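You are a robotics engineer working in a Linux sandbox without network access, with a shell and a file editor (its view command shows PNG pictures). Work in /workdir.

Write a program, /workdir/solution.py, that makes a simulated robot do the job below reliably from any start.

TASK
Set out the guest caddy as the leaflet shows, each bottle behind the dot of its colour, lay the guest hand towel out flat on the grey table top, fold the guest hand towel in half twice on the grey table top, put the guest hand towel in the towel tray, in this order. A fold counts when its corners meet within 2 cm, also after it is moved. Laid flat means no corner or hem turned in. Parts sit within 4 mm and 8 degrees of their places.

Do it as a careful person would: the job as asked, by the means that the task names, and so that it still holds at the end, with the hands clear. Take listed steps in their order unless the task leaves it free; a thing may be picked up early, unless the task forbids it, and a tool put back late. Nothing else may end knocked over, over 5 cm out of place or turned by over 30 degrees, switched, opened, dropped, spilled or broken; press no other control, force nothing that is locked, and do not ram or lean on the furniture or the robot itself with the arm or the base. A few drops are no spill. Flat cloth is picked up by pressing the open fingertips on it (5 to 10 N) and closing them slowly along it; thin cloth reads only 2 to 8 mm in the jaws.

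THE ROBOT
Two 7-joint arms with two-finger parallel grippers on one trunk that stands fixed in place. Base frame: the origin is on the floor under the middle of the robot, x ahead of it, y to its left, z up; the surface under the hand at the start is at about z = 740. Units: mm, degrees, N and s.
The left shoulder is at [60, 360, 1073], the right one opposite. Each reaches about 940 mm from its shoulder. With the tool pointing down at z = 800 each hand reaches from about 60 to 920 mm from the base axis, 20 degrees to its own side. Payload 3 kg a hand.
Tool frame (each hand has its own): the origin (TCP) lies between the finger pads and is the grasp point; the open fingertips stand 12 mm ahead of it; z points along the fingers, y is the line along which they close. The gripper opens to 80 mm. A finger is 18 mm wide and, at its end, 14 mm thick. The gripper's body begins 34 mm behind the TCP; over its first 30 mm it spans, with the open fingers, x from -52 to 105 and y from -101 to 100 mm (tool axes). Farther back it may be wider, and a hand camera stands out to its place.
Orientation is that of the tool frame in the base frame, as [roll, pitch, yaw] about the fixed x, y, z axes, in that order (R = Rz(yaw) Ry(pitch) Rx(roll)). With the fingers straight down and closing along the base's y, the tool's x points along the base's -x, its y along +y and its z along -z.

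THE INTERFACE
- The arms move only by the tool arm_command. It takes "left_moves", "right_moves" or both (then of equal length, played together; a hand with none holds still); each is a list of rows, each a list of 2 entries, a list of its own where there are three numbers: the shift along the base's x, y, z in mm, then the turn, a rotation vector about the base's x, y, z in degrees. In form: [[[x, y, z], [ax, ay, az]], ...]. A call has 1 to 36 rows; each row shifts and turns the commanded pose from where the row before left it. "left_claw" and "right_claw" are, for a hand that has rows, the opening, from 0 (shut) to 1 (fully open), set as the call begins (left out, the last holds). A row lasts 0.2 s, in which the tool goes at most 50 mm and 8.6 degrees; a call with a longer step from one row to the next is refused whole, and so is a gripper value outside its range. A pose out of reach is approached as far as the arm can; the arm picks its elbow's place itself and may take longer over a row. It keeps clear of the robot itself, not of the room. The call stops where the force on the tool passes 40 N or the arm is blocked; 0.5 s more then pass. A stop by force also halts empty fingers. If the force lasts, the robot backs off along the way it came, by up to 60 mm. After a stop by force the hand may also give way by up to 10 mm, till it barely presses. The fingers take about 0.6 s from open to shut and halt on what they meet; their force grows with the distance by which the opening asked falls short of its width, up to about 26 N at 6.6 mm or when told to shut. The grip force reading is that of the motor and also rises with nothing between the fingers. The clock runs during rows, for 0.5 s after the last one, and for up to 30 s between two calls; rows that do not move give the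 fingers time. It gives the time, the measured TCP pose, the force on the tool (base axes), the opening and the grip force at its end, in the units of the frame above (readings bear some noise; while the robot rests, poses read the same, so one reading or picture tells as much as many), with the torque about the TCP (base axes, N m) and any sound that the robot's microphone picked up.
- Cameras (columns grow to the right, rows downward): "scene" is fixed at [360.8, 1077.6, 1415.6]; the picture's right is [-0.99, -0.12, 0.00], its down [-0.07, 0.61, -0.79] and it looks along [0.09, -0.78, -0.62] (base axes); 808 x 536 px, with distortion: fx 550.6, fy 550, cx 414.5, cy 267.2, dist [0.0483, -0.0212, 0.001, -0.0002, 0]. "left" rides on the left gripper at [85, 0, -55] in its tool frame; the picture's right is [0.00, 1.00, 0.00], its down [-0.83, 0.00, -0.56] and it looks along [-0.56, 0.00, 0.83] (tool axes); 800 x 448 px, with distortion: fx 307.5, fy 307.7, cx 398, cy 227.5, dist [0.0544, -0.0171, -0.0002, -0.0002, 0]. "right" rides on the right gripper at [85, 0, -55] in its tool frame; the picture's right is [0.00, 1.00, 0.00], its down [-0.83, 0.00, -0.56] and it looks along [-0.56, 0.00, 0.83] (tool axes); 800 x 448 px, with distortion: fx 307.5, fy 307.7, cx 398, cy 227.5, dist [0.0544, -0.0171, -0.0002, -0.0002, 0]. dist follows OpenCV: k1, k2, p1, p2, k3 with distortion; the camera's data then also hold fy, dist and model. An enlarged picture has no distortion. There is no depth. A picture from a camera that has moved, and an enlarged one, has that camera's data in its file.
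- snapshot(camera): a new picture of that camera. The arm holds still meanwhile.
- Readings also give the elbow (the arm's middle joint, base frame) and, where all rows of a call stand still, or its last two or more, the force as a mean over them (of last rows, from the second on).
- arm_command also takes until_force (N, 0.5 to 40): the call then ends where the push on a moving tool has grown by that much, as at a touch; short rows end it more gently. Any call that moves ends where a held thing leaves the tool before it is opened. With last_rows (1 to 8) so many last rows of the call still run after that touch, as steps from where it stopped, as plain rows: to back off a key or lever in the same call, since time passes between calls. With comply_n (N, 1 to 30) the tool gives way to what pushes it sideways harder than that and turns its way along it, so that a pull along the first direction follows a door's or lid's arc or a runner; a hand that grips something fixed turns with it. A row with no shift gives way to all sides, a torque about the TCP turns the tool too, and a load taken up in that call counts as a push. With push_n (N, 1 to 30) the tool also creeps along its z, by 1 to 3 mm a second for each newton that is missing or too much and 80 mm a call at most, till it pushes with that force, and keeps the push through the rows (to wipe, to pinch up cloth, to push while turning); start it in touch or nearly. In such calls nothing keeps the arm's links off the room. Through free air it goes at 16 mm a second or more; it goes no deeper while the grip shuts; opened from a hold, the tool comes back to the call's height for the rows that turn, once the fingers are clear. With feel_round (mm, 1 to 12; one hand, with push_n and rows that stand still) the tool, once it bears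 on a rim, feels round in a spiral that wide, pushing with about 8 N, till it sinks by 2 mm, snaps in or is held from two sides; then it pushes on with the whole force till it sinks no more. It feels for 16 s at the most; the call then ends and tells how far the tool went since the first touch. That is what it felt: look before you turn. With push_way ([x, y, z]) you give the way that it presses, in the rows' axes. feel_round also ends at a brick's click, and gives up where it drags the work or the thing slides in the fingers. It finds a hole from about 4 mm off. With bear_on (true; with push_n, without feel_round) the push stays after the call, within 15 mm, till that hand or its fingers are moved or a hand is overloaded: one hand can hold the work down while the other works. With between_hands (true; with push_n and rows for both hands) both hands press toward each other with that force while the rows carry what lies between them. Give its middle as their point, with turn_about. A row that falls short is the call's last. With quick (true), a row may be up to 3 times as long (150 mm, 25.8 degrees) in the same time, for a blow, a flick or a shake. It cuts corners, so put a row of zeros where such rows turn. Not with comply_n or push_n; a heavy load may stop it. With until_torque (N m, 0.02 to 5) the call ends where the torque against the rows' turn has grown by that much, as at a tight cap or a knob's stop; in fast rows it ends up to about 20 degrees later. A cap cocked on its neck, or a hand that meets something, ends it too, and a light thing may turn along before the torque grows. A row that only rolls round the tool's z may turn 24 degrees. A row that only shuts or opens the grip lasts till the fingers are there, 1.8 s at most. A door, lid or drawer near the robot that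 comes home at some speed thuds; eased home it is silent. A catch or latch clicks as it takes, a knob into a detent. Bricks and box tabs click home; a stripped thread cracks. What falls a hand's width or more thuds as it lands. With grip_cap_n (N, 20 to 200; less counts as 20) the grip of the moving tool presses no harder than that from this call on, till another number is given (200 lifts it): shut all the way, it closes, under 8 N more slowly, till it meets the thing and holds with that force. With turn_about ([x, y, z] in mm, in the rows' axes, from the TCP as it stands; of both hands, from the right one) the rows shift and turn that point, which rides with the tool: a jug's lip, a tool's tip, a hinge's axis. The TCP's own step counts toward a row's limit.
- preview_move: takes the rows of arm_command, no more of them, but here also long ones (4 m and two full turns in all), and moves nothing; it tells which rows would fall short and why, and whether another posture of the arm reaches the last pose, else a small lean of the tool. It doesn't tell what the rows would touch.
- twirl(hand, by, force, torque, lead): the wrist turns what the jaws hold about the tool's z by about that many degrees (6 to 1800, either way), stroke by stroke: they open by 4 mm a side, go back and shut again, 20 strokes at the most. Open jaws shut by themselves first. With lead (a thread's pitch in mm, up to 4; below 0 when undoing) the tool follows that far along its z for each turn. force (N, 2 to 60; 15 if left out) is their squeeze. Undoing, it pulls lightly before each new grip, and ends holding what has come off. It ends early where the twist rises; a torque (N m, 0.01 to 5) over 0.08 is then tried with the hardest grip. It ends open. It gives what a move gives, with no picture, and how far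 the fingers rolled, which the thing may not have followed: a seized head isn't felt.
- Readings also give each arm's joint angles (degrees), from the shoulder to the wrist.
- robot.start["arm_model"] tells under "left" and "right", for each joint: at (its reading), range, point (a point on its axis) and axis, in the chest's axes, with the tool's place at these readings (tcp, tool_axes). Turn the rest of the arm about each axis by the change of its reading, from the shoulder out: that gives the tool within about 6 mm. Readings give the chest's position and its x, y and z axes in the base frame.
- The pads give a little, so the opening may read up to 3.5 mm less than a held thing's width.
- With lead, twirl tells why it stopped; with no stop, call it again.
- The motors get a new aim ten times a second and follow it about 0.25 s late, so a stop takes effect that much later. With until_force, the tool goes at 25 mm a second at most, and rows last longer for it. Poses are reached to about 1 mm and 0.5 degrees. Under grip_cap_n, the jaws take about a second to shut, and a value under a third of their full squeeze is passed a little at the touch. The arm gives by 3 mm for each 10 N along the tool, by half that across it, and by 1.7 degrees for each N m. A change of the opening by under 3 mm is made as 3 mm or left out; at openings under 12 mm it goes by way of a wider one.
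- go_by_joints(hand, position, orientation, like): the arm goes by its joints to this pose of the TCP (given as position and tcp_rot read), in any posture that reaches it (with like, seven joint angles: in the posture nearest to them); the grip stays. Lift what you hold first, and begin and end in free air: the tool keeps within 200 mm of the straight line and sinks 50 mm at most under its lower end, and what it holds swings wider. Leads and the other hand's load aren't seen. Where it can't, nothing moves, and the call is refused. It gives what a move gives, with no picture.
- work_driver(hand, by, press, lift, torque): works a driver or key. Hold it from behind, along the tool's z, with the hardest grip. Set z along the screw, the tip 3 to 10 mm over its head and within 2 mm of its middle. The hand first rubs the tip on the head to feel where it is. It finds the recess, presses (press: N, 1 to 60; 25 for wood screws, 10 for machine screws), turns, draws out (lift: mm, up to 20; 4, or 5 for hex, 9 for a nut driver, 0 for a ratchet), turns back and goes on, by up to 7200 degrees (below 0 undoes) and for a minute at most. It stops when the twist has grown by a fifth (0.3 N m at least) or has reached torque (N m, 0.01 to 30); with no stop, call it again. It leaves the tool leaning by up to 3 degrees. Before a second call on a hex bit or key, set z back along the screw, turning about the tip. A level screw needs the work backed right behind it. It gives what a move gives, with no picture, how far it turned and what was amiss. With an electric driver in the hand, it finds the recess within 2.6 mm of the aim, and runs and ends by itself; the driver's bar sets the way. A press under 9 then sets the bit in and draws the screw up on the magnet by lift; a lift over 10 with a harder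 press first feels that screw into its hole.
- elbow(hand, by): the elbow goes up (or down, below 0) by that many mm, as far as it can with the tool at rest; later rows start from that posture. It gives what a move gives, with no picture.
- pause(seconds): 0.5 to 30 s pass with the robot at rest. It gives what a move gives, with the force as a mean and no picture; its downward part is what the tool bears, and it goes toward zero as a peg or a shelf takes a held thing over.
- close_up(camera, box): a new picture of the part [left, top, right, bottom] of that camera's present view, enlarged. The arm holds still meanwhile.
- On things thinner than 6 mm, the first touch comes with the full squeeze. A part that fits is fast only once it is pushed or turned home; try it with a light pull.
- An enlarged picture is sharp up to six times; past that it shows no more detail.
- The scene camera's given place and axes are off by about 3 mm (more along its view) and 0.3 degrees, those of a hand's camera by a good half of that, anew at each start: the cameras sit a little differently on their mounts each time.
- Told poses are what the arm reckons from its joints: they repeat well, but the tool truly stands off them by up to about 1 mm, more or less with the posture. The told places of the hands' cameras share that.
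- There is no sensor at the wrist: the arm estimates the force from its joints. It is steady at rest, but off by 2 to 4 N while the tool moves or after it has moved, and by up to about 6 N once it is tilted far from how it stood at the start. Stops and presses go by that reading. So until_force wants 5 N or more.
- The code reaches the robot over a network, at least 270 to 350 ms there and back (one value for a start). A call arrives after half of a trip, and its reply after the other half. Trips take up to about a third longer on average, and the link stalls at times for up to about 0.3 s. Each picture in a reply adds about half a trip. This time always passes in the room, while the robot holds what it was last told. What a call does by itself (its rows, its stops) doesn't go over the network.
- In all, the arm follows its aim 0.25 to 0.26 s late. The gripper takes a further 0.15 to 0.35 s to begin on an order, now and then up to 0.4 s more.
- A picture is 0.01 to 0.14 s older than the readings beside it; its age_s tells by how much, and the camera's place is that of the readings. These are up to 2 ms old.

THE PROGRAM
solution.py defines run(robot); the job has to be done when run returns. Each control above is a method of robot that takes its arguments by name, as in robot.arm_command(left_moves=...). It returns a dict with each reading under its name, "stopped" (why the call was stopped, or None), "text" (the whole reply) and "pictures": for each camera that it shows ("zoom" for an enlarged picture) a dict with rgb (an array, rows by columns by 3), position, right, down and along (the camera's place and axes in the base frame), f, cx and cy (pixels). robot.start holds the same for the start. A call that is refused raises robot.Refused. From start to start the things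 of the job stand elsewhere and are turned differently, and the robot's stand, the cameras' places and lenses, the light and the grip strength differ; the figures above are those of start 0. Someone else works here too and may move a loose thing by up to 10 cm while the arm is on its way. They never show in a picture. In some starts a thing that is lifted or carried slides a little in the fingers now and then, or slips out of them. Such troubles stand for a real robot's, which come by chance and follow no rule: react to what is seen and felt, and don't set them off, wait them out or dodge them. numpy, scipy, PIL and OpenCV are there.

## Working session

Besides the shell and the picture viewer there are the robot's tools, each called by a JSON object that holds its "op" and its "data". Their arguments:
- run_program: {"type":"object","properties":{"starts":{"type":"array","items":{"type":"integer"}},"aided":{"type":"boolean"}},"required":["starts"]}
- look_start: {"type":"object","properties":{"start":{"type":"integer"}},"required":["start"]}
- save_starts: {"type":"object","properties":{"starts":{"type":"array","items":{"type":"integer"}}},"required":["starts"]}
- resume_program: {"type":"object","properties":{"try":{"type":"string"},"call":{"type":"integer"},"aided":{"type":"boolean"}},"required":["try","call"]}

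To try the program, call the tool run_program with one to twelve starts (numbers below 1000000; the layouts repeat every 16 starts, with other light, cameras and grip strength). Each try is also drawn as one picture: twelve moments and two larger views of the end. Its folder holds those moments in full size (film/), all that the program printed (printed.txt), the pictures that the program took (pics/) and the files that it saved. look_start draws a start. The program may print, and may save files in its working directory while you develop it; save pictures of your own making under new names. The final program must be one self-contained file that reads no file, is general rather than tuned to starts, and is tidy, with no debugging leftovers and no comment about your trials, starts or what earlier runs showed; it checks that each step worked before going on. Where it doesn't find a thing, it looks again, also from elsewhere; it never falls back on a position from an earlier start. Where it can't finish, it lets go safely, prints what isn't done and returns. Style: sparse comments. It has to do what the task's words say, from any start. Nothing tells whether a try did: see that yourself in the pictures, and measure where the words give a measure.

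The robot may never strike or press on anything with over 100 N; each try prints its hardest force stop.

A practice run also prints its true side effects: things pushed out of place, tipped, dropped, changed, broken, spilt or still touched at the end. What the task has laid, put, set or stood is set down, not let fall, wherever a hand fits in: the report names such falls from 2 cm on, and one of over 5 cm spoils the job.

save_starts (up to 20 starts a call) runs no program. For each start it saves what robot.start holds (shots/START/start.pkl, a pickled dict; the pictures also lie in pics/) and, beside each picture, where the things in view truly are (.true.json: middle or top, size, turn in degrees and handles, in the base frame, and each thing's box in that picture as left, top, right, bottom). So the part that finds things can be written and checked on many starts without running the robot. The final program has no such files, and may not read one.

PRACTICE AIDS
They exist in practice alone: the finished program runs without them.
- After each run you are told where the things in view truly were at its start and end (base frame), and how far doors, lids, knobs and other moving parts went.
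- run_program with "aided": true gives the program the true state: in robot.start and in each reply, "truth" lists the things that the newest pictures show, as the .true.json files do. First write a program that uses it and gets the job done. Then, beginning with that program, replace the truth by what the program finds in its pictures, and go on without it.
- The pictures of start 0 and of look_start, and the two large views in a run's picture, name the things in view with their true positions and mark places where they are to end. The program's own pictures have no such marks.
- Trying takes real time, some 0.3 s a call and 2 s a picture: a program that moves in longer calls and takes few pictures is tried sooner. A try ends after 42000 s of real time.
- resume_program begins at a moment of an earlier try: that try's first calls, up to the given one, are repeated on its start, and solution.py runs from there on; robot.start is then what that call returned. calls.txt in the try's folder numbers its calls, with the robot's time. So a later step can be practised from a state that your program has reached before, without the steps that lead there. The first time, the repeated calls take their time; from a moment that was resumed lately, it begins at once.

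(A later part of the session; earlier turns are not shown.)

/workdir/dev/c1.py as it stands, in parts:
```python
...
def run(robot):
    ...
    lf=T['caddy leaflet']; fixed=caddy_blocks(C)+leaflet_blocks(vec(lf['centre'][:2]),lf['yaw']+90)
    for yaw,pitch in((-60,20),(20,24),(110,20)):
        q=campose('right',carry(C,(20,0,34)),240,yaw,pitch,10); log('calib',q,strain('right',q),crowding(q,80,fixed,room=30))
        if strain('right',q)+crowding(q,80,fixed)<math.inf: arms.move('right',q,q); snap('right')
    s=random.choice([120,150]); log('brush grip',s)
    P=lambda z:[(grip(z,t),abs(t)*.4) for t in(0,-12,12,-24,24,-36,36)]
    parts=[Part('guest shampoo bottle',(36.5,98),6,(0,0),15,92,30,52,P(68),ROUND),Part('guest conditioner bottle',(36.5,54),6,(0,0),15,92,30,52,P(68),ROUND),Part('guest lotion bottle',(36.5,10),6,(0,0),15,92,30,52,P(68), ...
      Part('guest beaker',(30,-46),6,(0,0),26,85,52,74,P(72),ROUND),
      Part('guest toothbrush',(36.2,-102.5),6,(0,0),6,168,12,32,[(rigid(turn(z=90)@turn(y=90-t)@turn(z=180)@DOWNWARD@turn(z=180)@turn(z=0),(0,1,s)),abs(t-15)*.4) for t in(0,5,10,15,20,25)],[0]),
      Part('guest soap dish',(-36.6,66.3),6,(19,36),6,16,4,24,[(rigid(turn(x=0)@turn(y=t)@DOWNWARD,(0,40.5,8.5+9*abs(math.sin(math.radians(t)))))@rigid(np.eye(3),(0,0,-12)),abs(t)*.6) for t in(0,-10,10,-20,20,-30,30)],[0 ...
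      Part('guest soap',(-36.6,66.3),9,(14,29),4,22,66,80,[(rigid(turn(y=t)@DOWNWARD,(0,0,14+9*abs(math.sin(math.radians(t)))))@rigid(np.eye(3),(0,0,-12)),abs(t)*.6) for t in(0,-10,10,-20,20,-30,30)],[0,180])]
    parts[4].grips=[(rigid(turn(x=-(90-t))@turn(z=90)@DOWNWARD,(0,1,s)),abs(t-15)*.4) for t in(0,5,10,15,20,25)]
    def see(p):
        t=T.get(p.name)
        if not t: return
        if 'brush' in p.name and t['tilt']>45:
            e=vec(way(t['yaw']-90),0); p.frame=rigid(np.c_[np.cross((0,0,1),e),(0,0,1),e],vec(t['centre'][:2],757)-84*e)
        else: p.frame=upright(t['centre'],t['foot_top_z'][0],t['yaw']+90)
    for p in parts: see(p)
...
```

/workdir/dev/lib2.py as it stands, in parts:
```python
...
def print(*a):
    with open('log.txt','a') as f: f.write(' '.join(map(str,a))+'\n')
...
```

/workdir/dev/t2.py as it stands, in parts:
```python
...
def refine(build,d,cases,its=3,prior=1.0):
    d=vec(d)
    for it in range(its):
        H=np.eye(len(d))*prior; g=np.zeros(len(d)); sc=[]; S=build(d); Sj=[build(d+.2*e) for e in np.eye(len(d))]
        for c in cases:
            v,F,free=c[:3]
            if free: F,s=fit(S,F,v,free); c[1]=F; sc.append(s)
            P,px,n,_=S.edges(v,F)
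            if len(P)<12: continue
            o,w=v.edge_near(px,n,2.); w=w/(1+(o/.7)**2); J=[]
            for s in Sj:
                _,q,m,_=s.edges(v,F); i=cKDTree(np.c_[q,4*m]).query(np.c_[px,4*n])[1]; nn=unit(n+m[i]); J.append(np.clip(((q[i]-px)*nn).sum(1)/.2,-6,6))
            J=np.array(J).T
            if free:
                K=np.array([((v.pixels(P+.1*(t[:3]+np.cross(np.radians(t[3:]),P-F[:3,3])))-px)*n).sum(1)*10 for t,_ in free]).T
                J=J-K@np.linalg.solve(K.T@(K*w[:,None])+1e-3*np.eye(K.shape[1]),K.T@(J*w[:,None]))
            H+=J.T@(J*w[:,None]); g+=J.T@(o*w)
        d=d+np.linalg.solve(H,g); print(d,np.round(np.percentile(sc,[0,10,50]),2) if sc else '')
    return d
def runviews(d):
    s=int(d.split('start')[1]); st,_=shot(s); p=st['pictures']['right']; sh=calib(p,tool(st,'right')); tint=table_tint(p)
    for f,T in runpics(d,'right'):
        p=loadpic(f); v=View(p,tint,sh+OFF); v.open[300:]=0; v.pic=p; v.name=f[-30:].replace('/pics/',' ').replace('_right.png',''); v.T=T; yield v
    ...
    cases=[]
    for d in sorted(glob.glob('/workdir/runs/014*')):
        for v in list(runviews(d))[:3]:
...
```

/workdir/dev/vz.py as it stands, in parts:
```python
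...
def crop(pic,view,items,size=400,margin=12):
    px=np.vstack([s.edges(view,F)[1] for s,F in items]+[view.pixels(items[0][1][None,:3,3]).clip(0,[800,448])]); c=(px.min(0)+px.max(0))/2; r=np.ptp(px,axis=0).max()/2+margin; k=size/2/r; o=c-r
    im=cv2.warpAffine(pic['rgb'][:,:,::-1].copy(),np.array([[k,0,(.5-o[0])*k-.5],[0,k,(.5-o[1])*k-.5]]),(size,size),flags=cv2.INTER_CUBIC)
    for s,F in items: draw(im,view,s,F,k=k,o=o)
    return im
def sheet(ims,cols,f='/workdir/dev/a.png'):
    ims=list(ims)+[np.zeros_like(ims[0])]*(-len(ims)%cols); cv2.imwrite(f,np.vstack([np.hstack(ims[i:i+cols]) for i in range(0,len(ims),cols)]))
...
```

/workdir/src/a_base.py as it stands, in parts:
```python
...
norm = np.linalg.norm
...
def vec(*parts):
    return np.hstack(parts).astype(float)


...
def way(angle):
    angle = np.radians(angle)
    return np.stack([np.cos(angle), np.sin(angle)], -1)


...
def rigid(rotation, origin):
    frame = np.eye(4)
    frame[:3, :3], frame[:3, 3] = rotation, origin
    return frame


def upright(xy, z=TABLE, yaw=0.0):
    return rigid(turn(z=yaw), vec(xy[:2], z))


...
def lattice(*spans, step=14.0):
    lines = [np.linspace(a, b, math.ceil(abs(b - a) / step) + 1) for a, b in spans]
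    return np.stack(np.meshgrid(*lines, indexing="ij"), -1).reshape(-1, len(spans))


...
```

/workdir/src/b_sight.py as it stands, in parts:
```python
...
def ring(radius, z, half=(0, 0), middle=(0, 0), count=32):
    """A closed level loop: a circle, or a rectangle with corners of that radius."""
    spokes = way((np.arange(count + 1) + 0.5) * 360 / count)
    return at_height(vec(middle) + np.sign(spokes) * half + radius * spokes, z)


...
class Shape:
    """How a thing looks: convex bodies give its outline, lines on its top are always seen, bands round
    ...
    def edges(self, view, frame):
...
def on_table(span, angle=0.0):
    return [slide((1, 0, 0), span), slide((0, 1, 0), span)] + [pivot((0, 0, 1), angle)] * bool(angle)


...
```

View /workdir/dev/a.png

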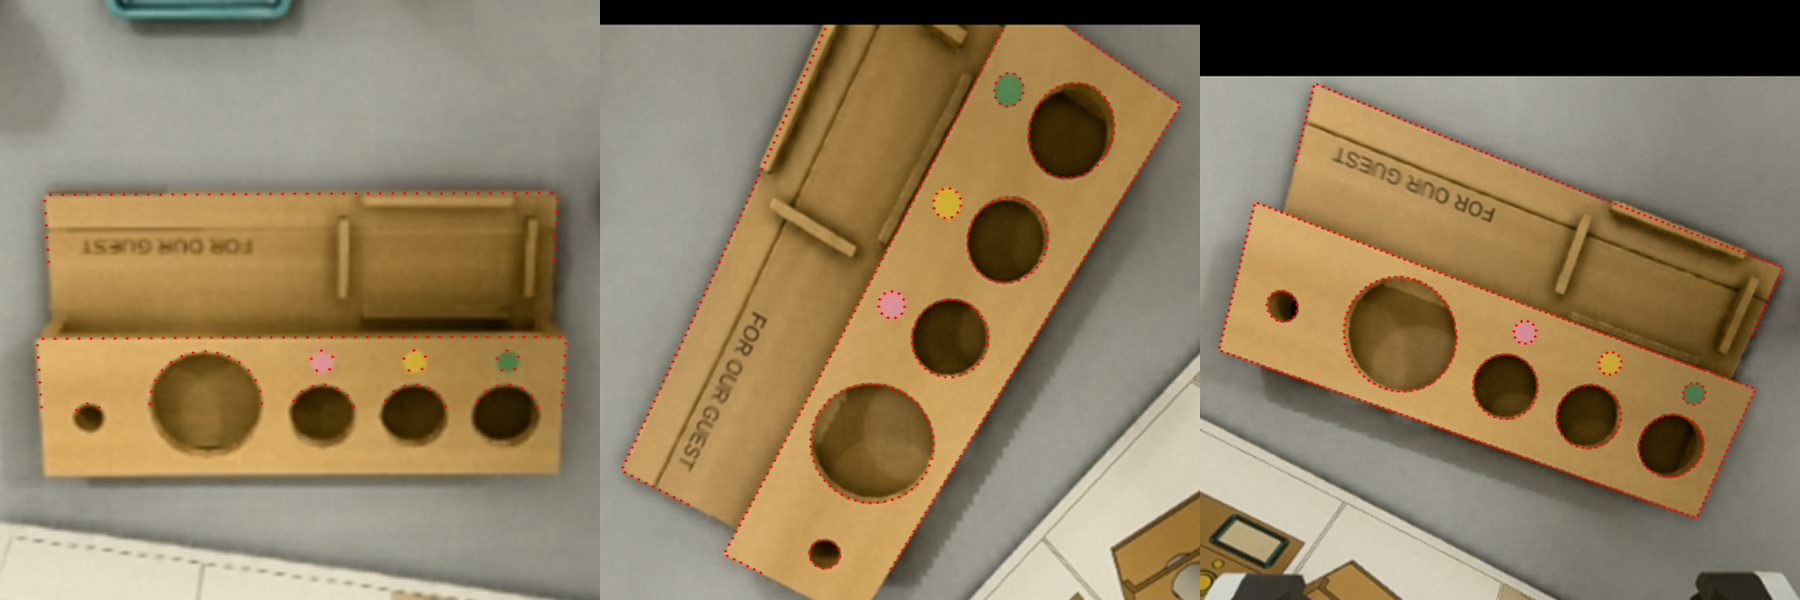

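```bash
cd /workdir; cat > dev/t3.py <<'EOF'
__name__='x'; exec(open('/workdir/dev/t2.py').read())
OFF=vec(-.15,-.7,1.2)
def bottle(d):
    r,rc,z1,z2,la,lb,rf,rt=d
    return Shape([np.vstack([ring(rf,0),ring(r,2),ring(r,z1),ring(rc,z2)]),np.vstack([ring(rc,z2),ring(rc,90.5),ring(rt,92)])],lines=[],bands=[ring(r,la),ring(r,lb),ring(rt,92)])
def beaker(d):
    r,rf,ri,z=d
    return Shape([np.vstack([ring(rf,0),ring(r,z)])],lines=[ring(ri,z)],bands=[ring(r,z)])
def dish(d):
    a,b,r,fa,fb,ia,ib,z=d
    return Shape([np.vstack([ring(r,z,(a-r,b-r)),ring(r,0,(fa-r,fb-r))])],lines=[ring(r-3,16,(ia-r+3,ib-r+3))])
def soap(d):
    a,b,r,e=d
    return Shape([np.vstack([ring(r-e*(1-math.cos(t)),11+s*(11-e+e*math.sin(t)),(a-r,b-r)) for t in(0,.5,1,1.57) for s in(1,-1)])])
def box(x,y,z): return lattice(x,y,z,step=999)
def brush(d):
    r,rt,z1,z2,rn,w,y0,y1,wb,yb,zb0,zb1=d
    return Shape([np.vstack([ring(rt,0),ring(r,3),ring(r,z1),ring(rn,z2)]),box((-w,w),(y0,y1),(z2,168)),box((-wb,wb),(y1,yb),(zb0,zb1))],lines=[np.array([(-wb,yb,zb0),(wb,yb,zb0),(wb,yb,zb1),(-wb,yb,zb1),(-wb,yb,zb0)])[i:i+2] for i in range(4)])
def truthframe(t):
    if 'brush' in t['name'] and t['tilt']>45:
        e=vec(way(t['yaw']-90),0); return rigid(np.c_[np.cross((0,0,1),e),(0,0,1),e],vec(t['centre'][:2],757)-84*e)
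    return upright(t['centre'],t['foot_top_z'][0],t['yaw']+90)
if len(sys.argv)>1:
  V=[v for d in sorted(glob.glob('/workdir/runs/014*'))[:8] for v in runviews(d)]
  ims=[]
  for key,build,d,ang in(('bottle',bottle,[15,11,70,76,15,58,13.5,10],0),('beaker',beaker,[26,25,23.5,85],0),('dish',dish,[25,42,7,23,40,22,39,15],4),('soap',soap,[18,33,5,4],4),('guest toothbrush',brush,[5.8,4,105,137,2.8,5.3,-2.5,2.5,4.5,14,142,166],3)):
    cases=[]
    for v in V:
        for n,t in v.T.items():
            if n.endswith(key) and t['foot_top_z'][0] in(740,751) and t['tilt'] in((0,) if key[0]!='g' else(90,)):
                F=truthframe(t); P,px,_,share=build(d).edges(v,F)
                if share>.95 and norm(v.eye-F[:3,3])<300 and abs(px[:,0]-400).max()<250: cases.append([v,F,on_table(3,ang),t])
    cases=cases[:30]; print(key,len(cases)); d=refine(build,d,cases,3,5)
    E=np.array([(F-truthframe(t))[:2,3] for v,F,_,t in cases]); print(E.mean(0),E.std(0))
    ims+=[crop(v.pic,v,[(build(d),F)],400) for v,F,_,_ in cases[:5]]+[np.zeros((400,400,3),np.uint8)]*(5-len(cases))
  sheet(ims,5)
EOF
python dev/t3.py go
```

```text
bottle 28
[14.96 11.18 69.59 75.97 15.4  57.58 13.5  10.09] [0.31 0.33 0.37]
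[14.93 11.3  68.88 75.89 15.79 57.11 13.5  10.23] [0.35 0.37 0.41]
[14.92 11.35 68.36 75.93 16.21 56.71 13.5  10.36] [0.36 0.41 0.46]
[-0.22 -1.03] [1.05 1.34]
beaker 8
[26.1  24.93 23.18 84.19] [0.4  0.4  0.43]
[26.2  24.99 23.03 83.66] [0.62 0.62 0.71]
[26.24 25.04 23.03 83.46] [0.73 0.74 0.77]
[-0.42  0.13] [0.64 0.66]
dish 10
[24.9  42.08  7.13 23.19 40.05 22.04 39.   14.77] [0.35 0.36 0.41]
[24.91 42.2   7.35 23.49 40.11 22.08 38.92 14.37] [0.37 0.38 0.44]
[24.99 42.34  7.65 23.77 40.17 22.18 38.88 13.91] [0.32 0.39 0.45]
[ 0.02 -0.91] [1.14 0.75]
soap 6
[17.93 32.98  5.11  3.94] [0.33 0.37 0.41]
[17.77 32.98  5.21  3.9 ] [0.31 0.32 0.36]
[17.63 32.75  5.15  3.89] [0.33 0.33 0.39]
[-0.26 -0.77] [0.91 1.42]
guest toothbrush 1
[  5.75   3.9  104.99 137.01   3.01   5.    -2.27   2.4    4.07  13.57 142.01 165.94] [0.53 0.53 0.53]
[  5.72   3.79 104.98 136.96   3.24   4.77  -2.05   2.37   3.82  13.26 142.03 165.91] [0.64 0.64 0.64]
[  5.71   3.68 104.97 136.92   3.37   4.58  -1.87   2.26   3.77  13.09 142.03 165.84] [0.72 0.72 0.72]
[ 3.13 -0.86] [0. 0.]
```

View /workdir/dev/a.png

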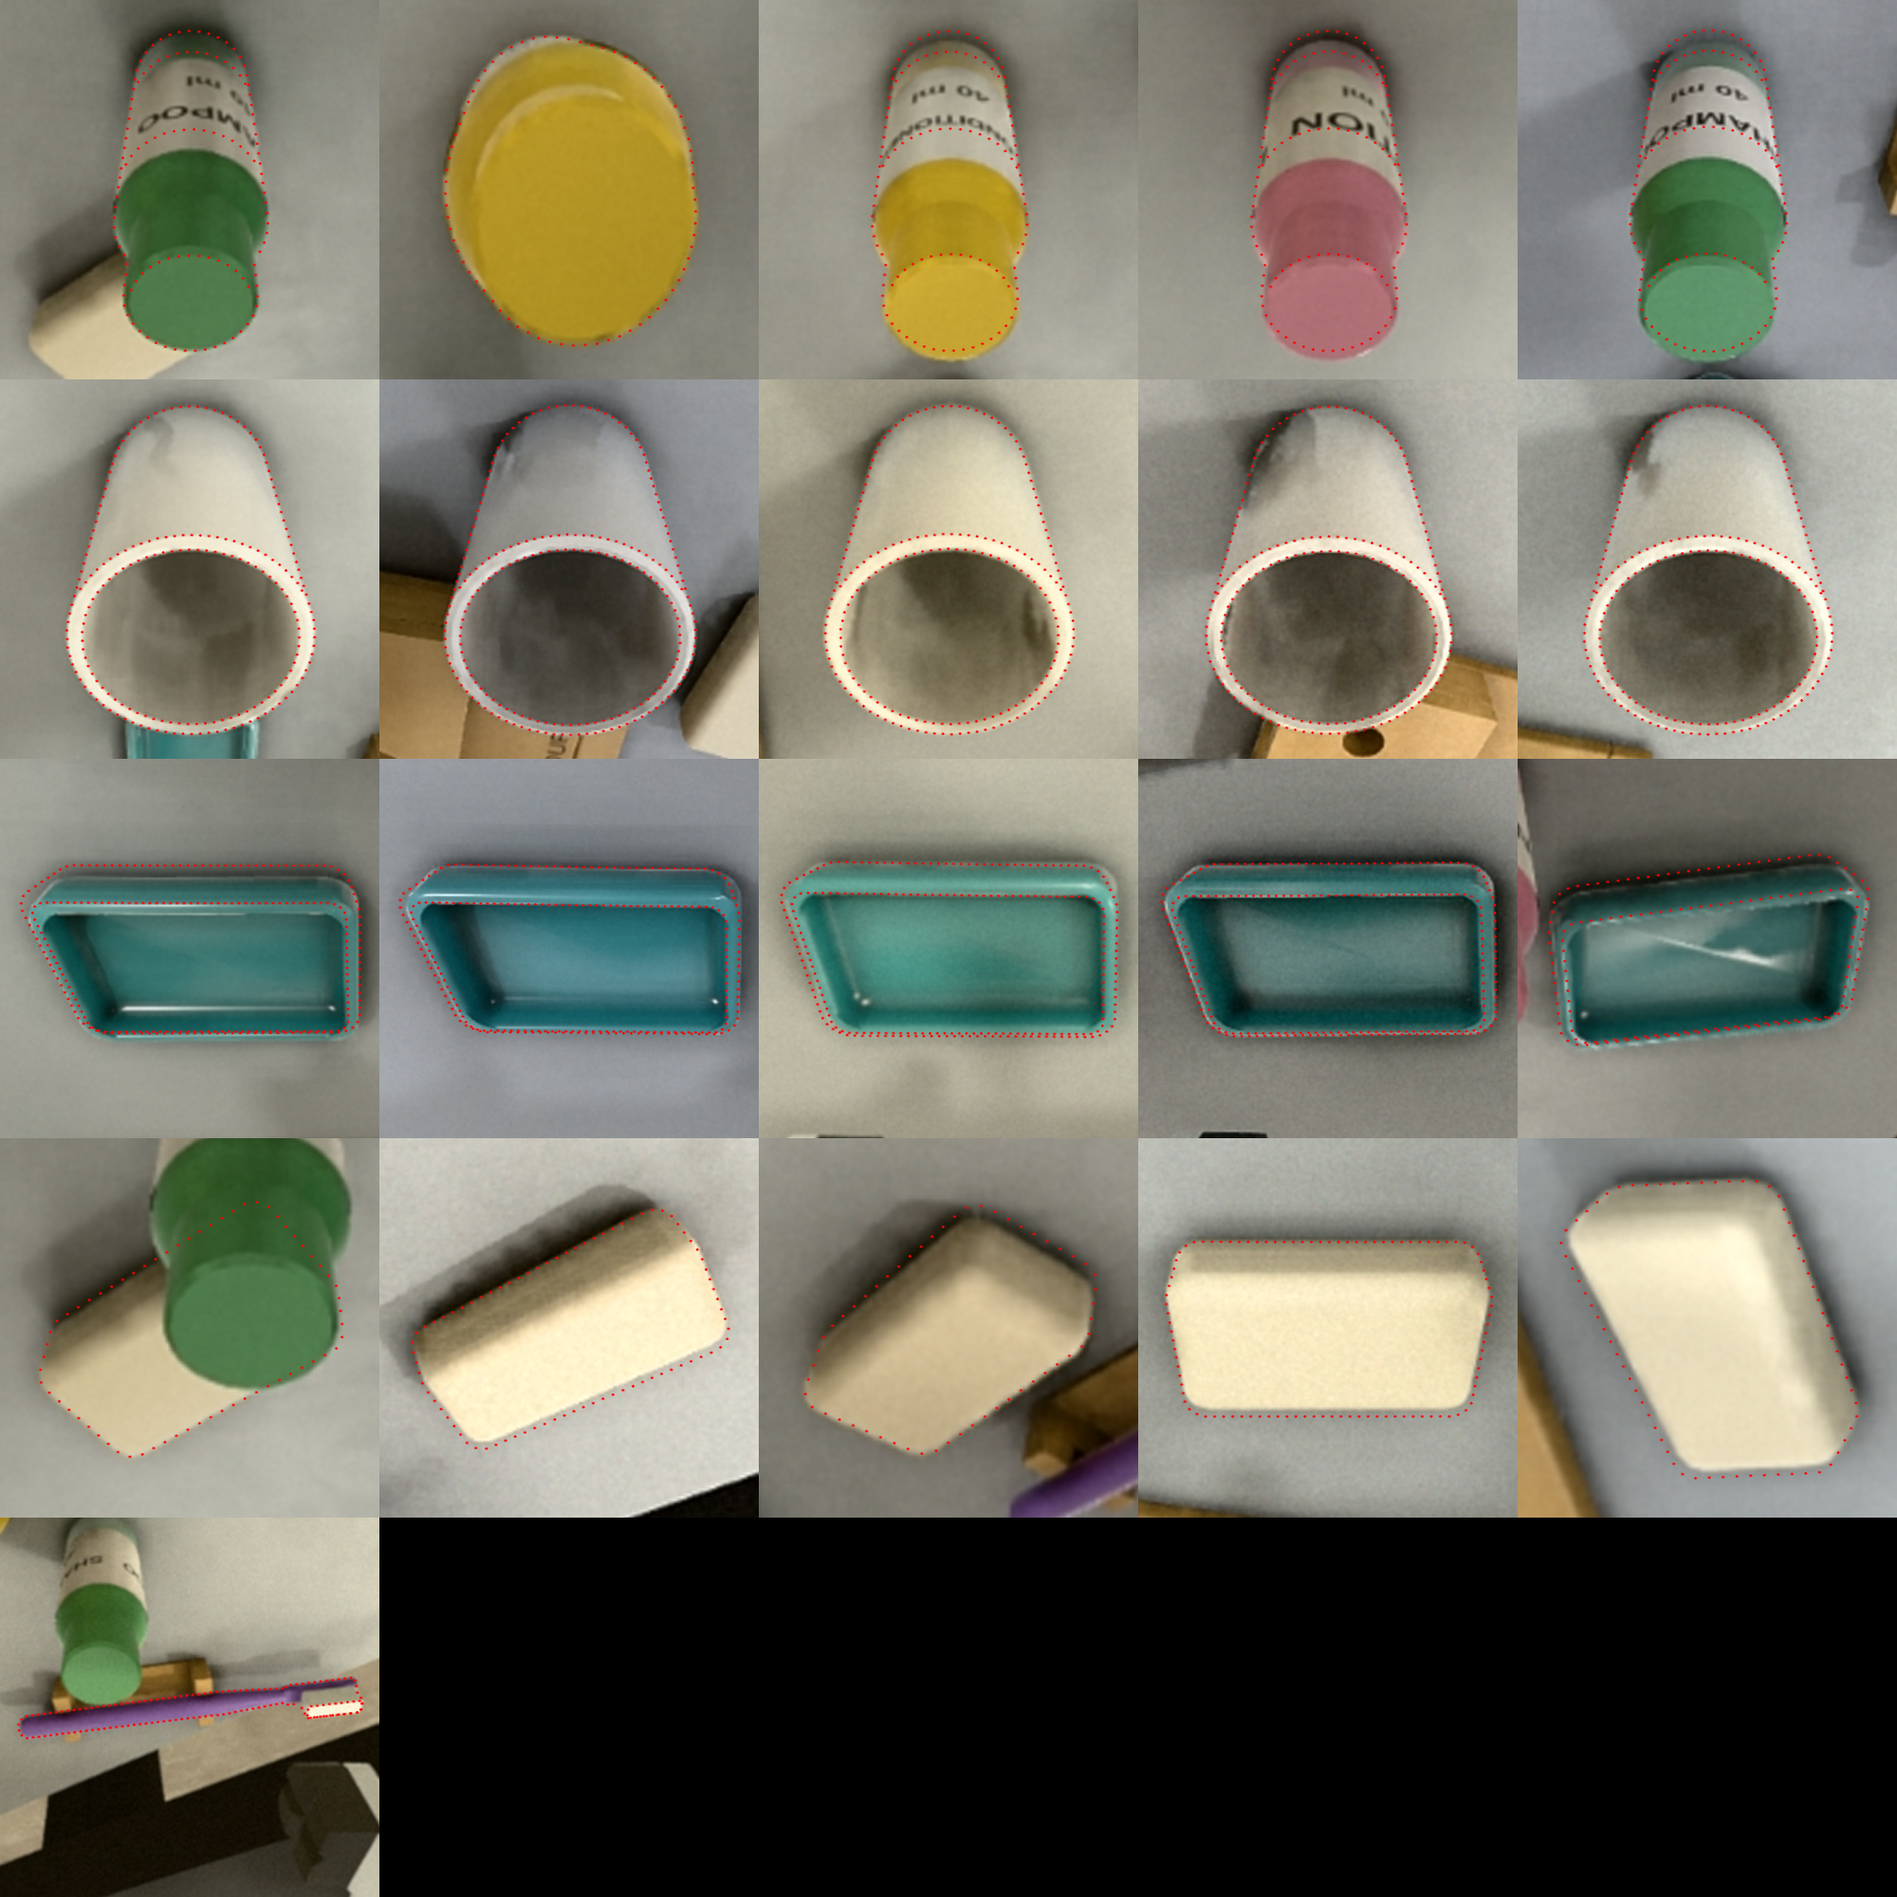

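```bash
cd /workdir; sed -i 's/o,w=v.edge_near(px,n,2.); w=w\/(1+(o\/.7)\*\*2)/o,w=v.edge_near(px,n,4. if it<its-2 else 2.); w=w\/(1+(o\/(2. if it<its-2 else .7))**2)/' dev/t2.py; cat > dev/t4.py <<'EOF'
import sys; sys.argv=sys.argv[:1]
exec(open('/workdir/dev/t3.py').read())
OFF=vec(-.15,-.7,.6)
def bottle(d):
    r,rc,z1,z2,la,lb,rf,rt,z=d
    return Shape([np.vstack([ring(rf,0),ring(r,2),ring(r,z1),ring(rc,z2)]),np.vstack([ring(rc,z2),ring(rc,z-1),ring(rt,z)])],lines=[],bands=[ring(r,la),ring(r,lb),ring(rt,z)])
def dish(d):
    a,b,r,fa,fb,ia,ib,z,zi=d
    return Shape([np.vstack([ring(r,z,(a-r,b-r)),ring(r,0,(fa-r,fb-r))])],lines=[ring(4,zi,(ia-4,ib-4))])
V=[v for d in sorted(glob.glob('/workdir/runs/014*'))[:12] for v in runviews(d)]
ims=[]
for key,build,d,ang in(('bottle',bottle,[15,11,70,76,20,64,13.5,10.4,92.5],0),('beaker',beaker,[26,25,23,84],0),('dish',dish,[25,42,7,22.5,39.5,21.3,38.3,15,15.5],4),('soap',soap,[18,33,6.5,6],4),('guest toothbrush',brush,[5.7,3.7,105,137,3.3,4.8,-2,2.3,3.8,13,142,166],3)):
    cases=[]
    for v in V:
        for n,t in v.T.items():
            if n.endswith(key) and t['foot_top_z'][0] in(740,751) and t['tilt'] in((0,) if key[0]!='g' else(90,)):
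                F=truthframe(t); P,px,_,share=build(d).edges(v,F)
                if share>.95 and norm(v.eye-F[:3,3])<330 and abs(px[:,0]-400).max()<280: cases.append([v,F,on_table(3,ang),t])
    cases=cases[:24]; print(key,len(cases)); d=refine(build,d,cases,5,3)
    E=np.array([(F-truthframe(t))[:2,3] for v,F,_,t in cases]); print(E.mean(0),E.std(0))
    if key not in('beaker',): ims+=[crop(v.pic,v,[(build(d),F)],360) for v,F,_,_ in cases[:5]]+[np.zeros((360,360,3),np.uint8)]*(5-len(cases))
sheet(ims,5)
EOF
python dev/t4.py
```

```text
bottle 24
[14.91 11.36 69.25 75.92 19.64 64.44 13.5  10.54 91.89] [0.46 0.48 0.54]
[14.96 11.43 67.82 75.51 19.38 64.3  13.5  10.73 91.58] [0.54 0.58 0.65]
[15.03 11.46 66.84 75.36 19.09 64.1  13.5  10.89 91.27] [0.57 0.58 0.67]
[15.12 11.47 66.41 75.38 18.95 63.91 13.5  10.76 91.21] [0.56 0.58 0.64]
[15.16 11.47 66.16 75.33 18.86 63.85 13.5  10.65 91.2 ] [0.6  0.6  0.68]
[-0.46 -0.4 ] [1.2  1.18]
beaker 12
[26.24 25.07 23.03 83.75] [0.56 0.65 0.72]
[26.29 25.12 23.06 83.61] [0.68 0.68 0.74]
[26.31 25.14 23.07 83.54] [0.67 0.69 0.74]
[26.33 25.19 23.08 83.48] [0.67 0.68 0.74]
[26.34 25.2  23.09 83.46] [0.67 0.69 0.74]
[-0.26  0.04] [0.93 0.76]
dish 16
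[25.24 42.11  8.14 23.52 40.71 21.25 38.22 13.69 14.94] [0.32 0.37 0.45]
[25.39 42.24  9.01 23.9  41.62 21.26 38.22 13.09 14.66] [0.38 0.48 0.58]
[25.51 42.35  9.49 24.05 42.14 21.29 38.27 12.69 14.48] [0.38 0.49 0.6 ]
[25.63 42.36  9.74 24.1  42.35 21.24 38.3  12.73 14.36] [0.38 0.49 0.6 ]
[25.67 42.33  9.82 24.1  42.45 21.21 38.3  12.81 14.32] [0.39 0.49 0.61]
[-0.2  -0.53] [0.63 0.75]
soap 22
[18.09 32.99  6.6   6.29] [0.5  0.69 0.77]
[18.12 33.01  6.67  6.37] [0.51 0.69 0.77]
[18.13 33.02  6.7   6.39] [0.5  0.69 0.77]
[18.16 33.03  6.77  6.45] [0.5  0.69 0.77]
[18.17 33.04  6.79  6.47] [0.5  0.69 0.77]
[-0.57 -0.56] [1.03 1.04]
guest toothbrush 2
[  5.77   3.56 104.78 137.15   3.36   5.    -1.76   1.6    3.97  13.64 142.27 165.96] [0.53 0.55 0.64]
[  5.78   3.42 104.55 137.15   3.41   5.2   -1.41   1.13   3.98  13.77 142.37 165.98] [0.71 0.71 0.73]
[  5.78   3.34 104.32 137.3    3.41   5.33  -1.19   0.69   3.98  13.78 142.34 165.95] [0.72 0.72 0.74]
[  5.76   3.36 104.22 137.27   3.37   5.53  -0.96   0.58   3.98  13.75 142.3  165.92] [0.73 0.73 0.73]
[  5.76   3.37 104.12 137.27   3.34   5.69  -0.72   0.5    3.98  13.73 142.28 165.91] [0.72 0.72 0.73]
[ 1.6  -1.08] [1.28 0.38]
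```

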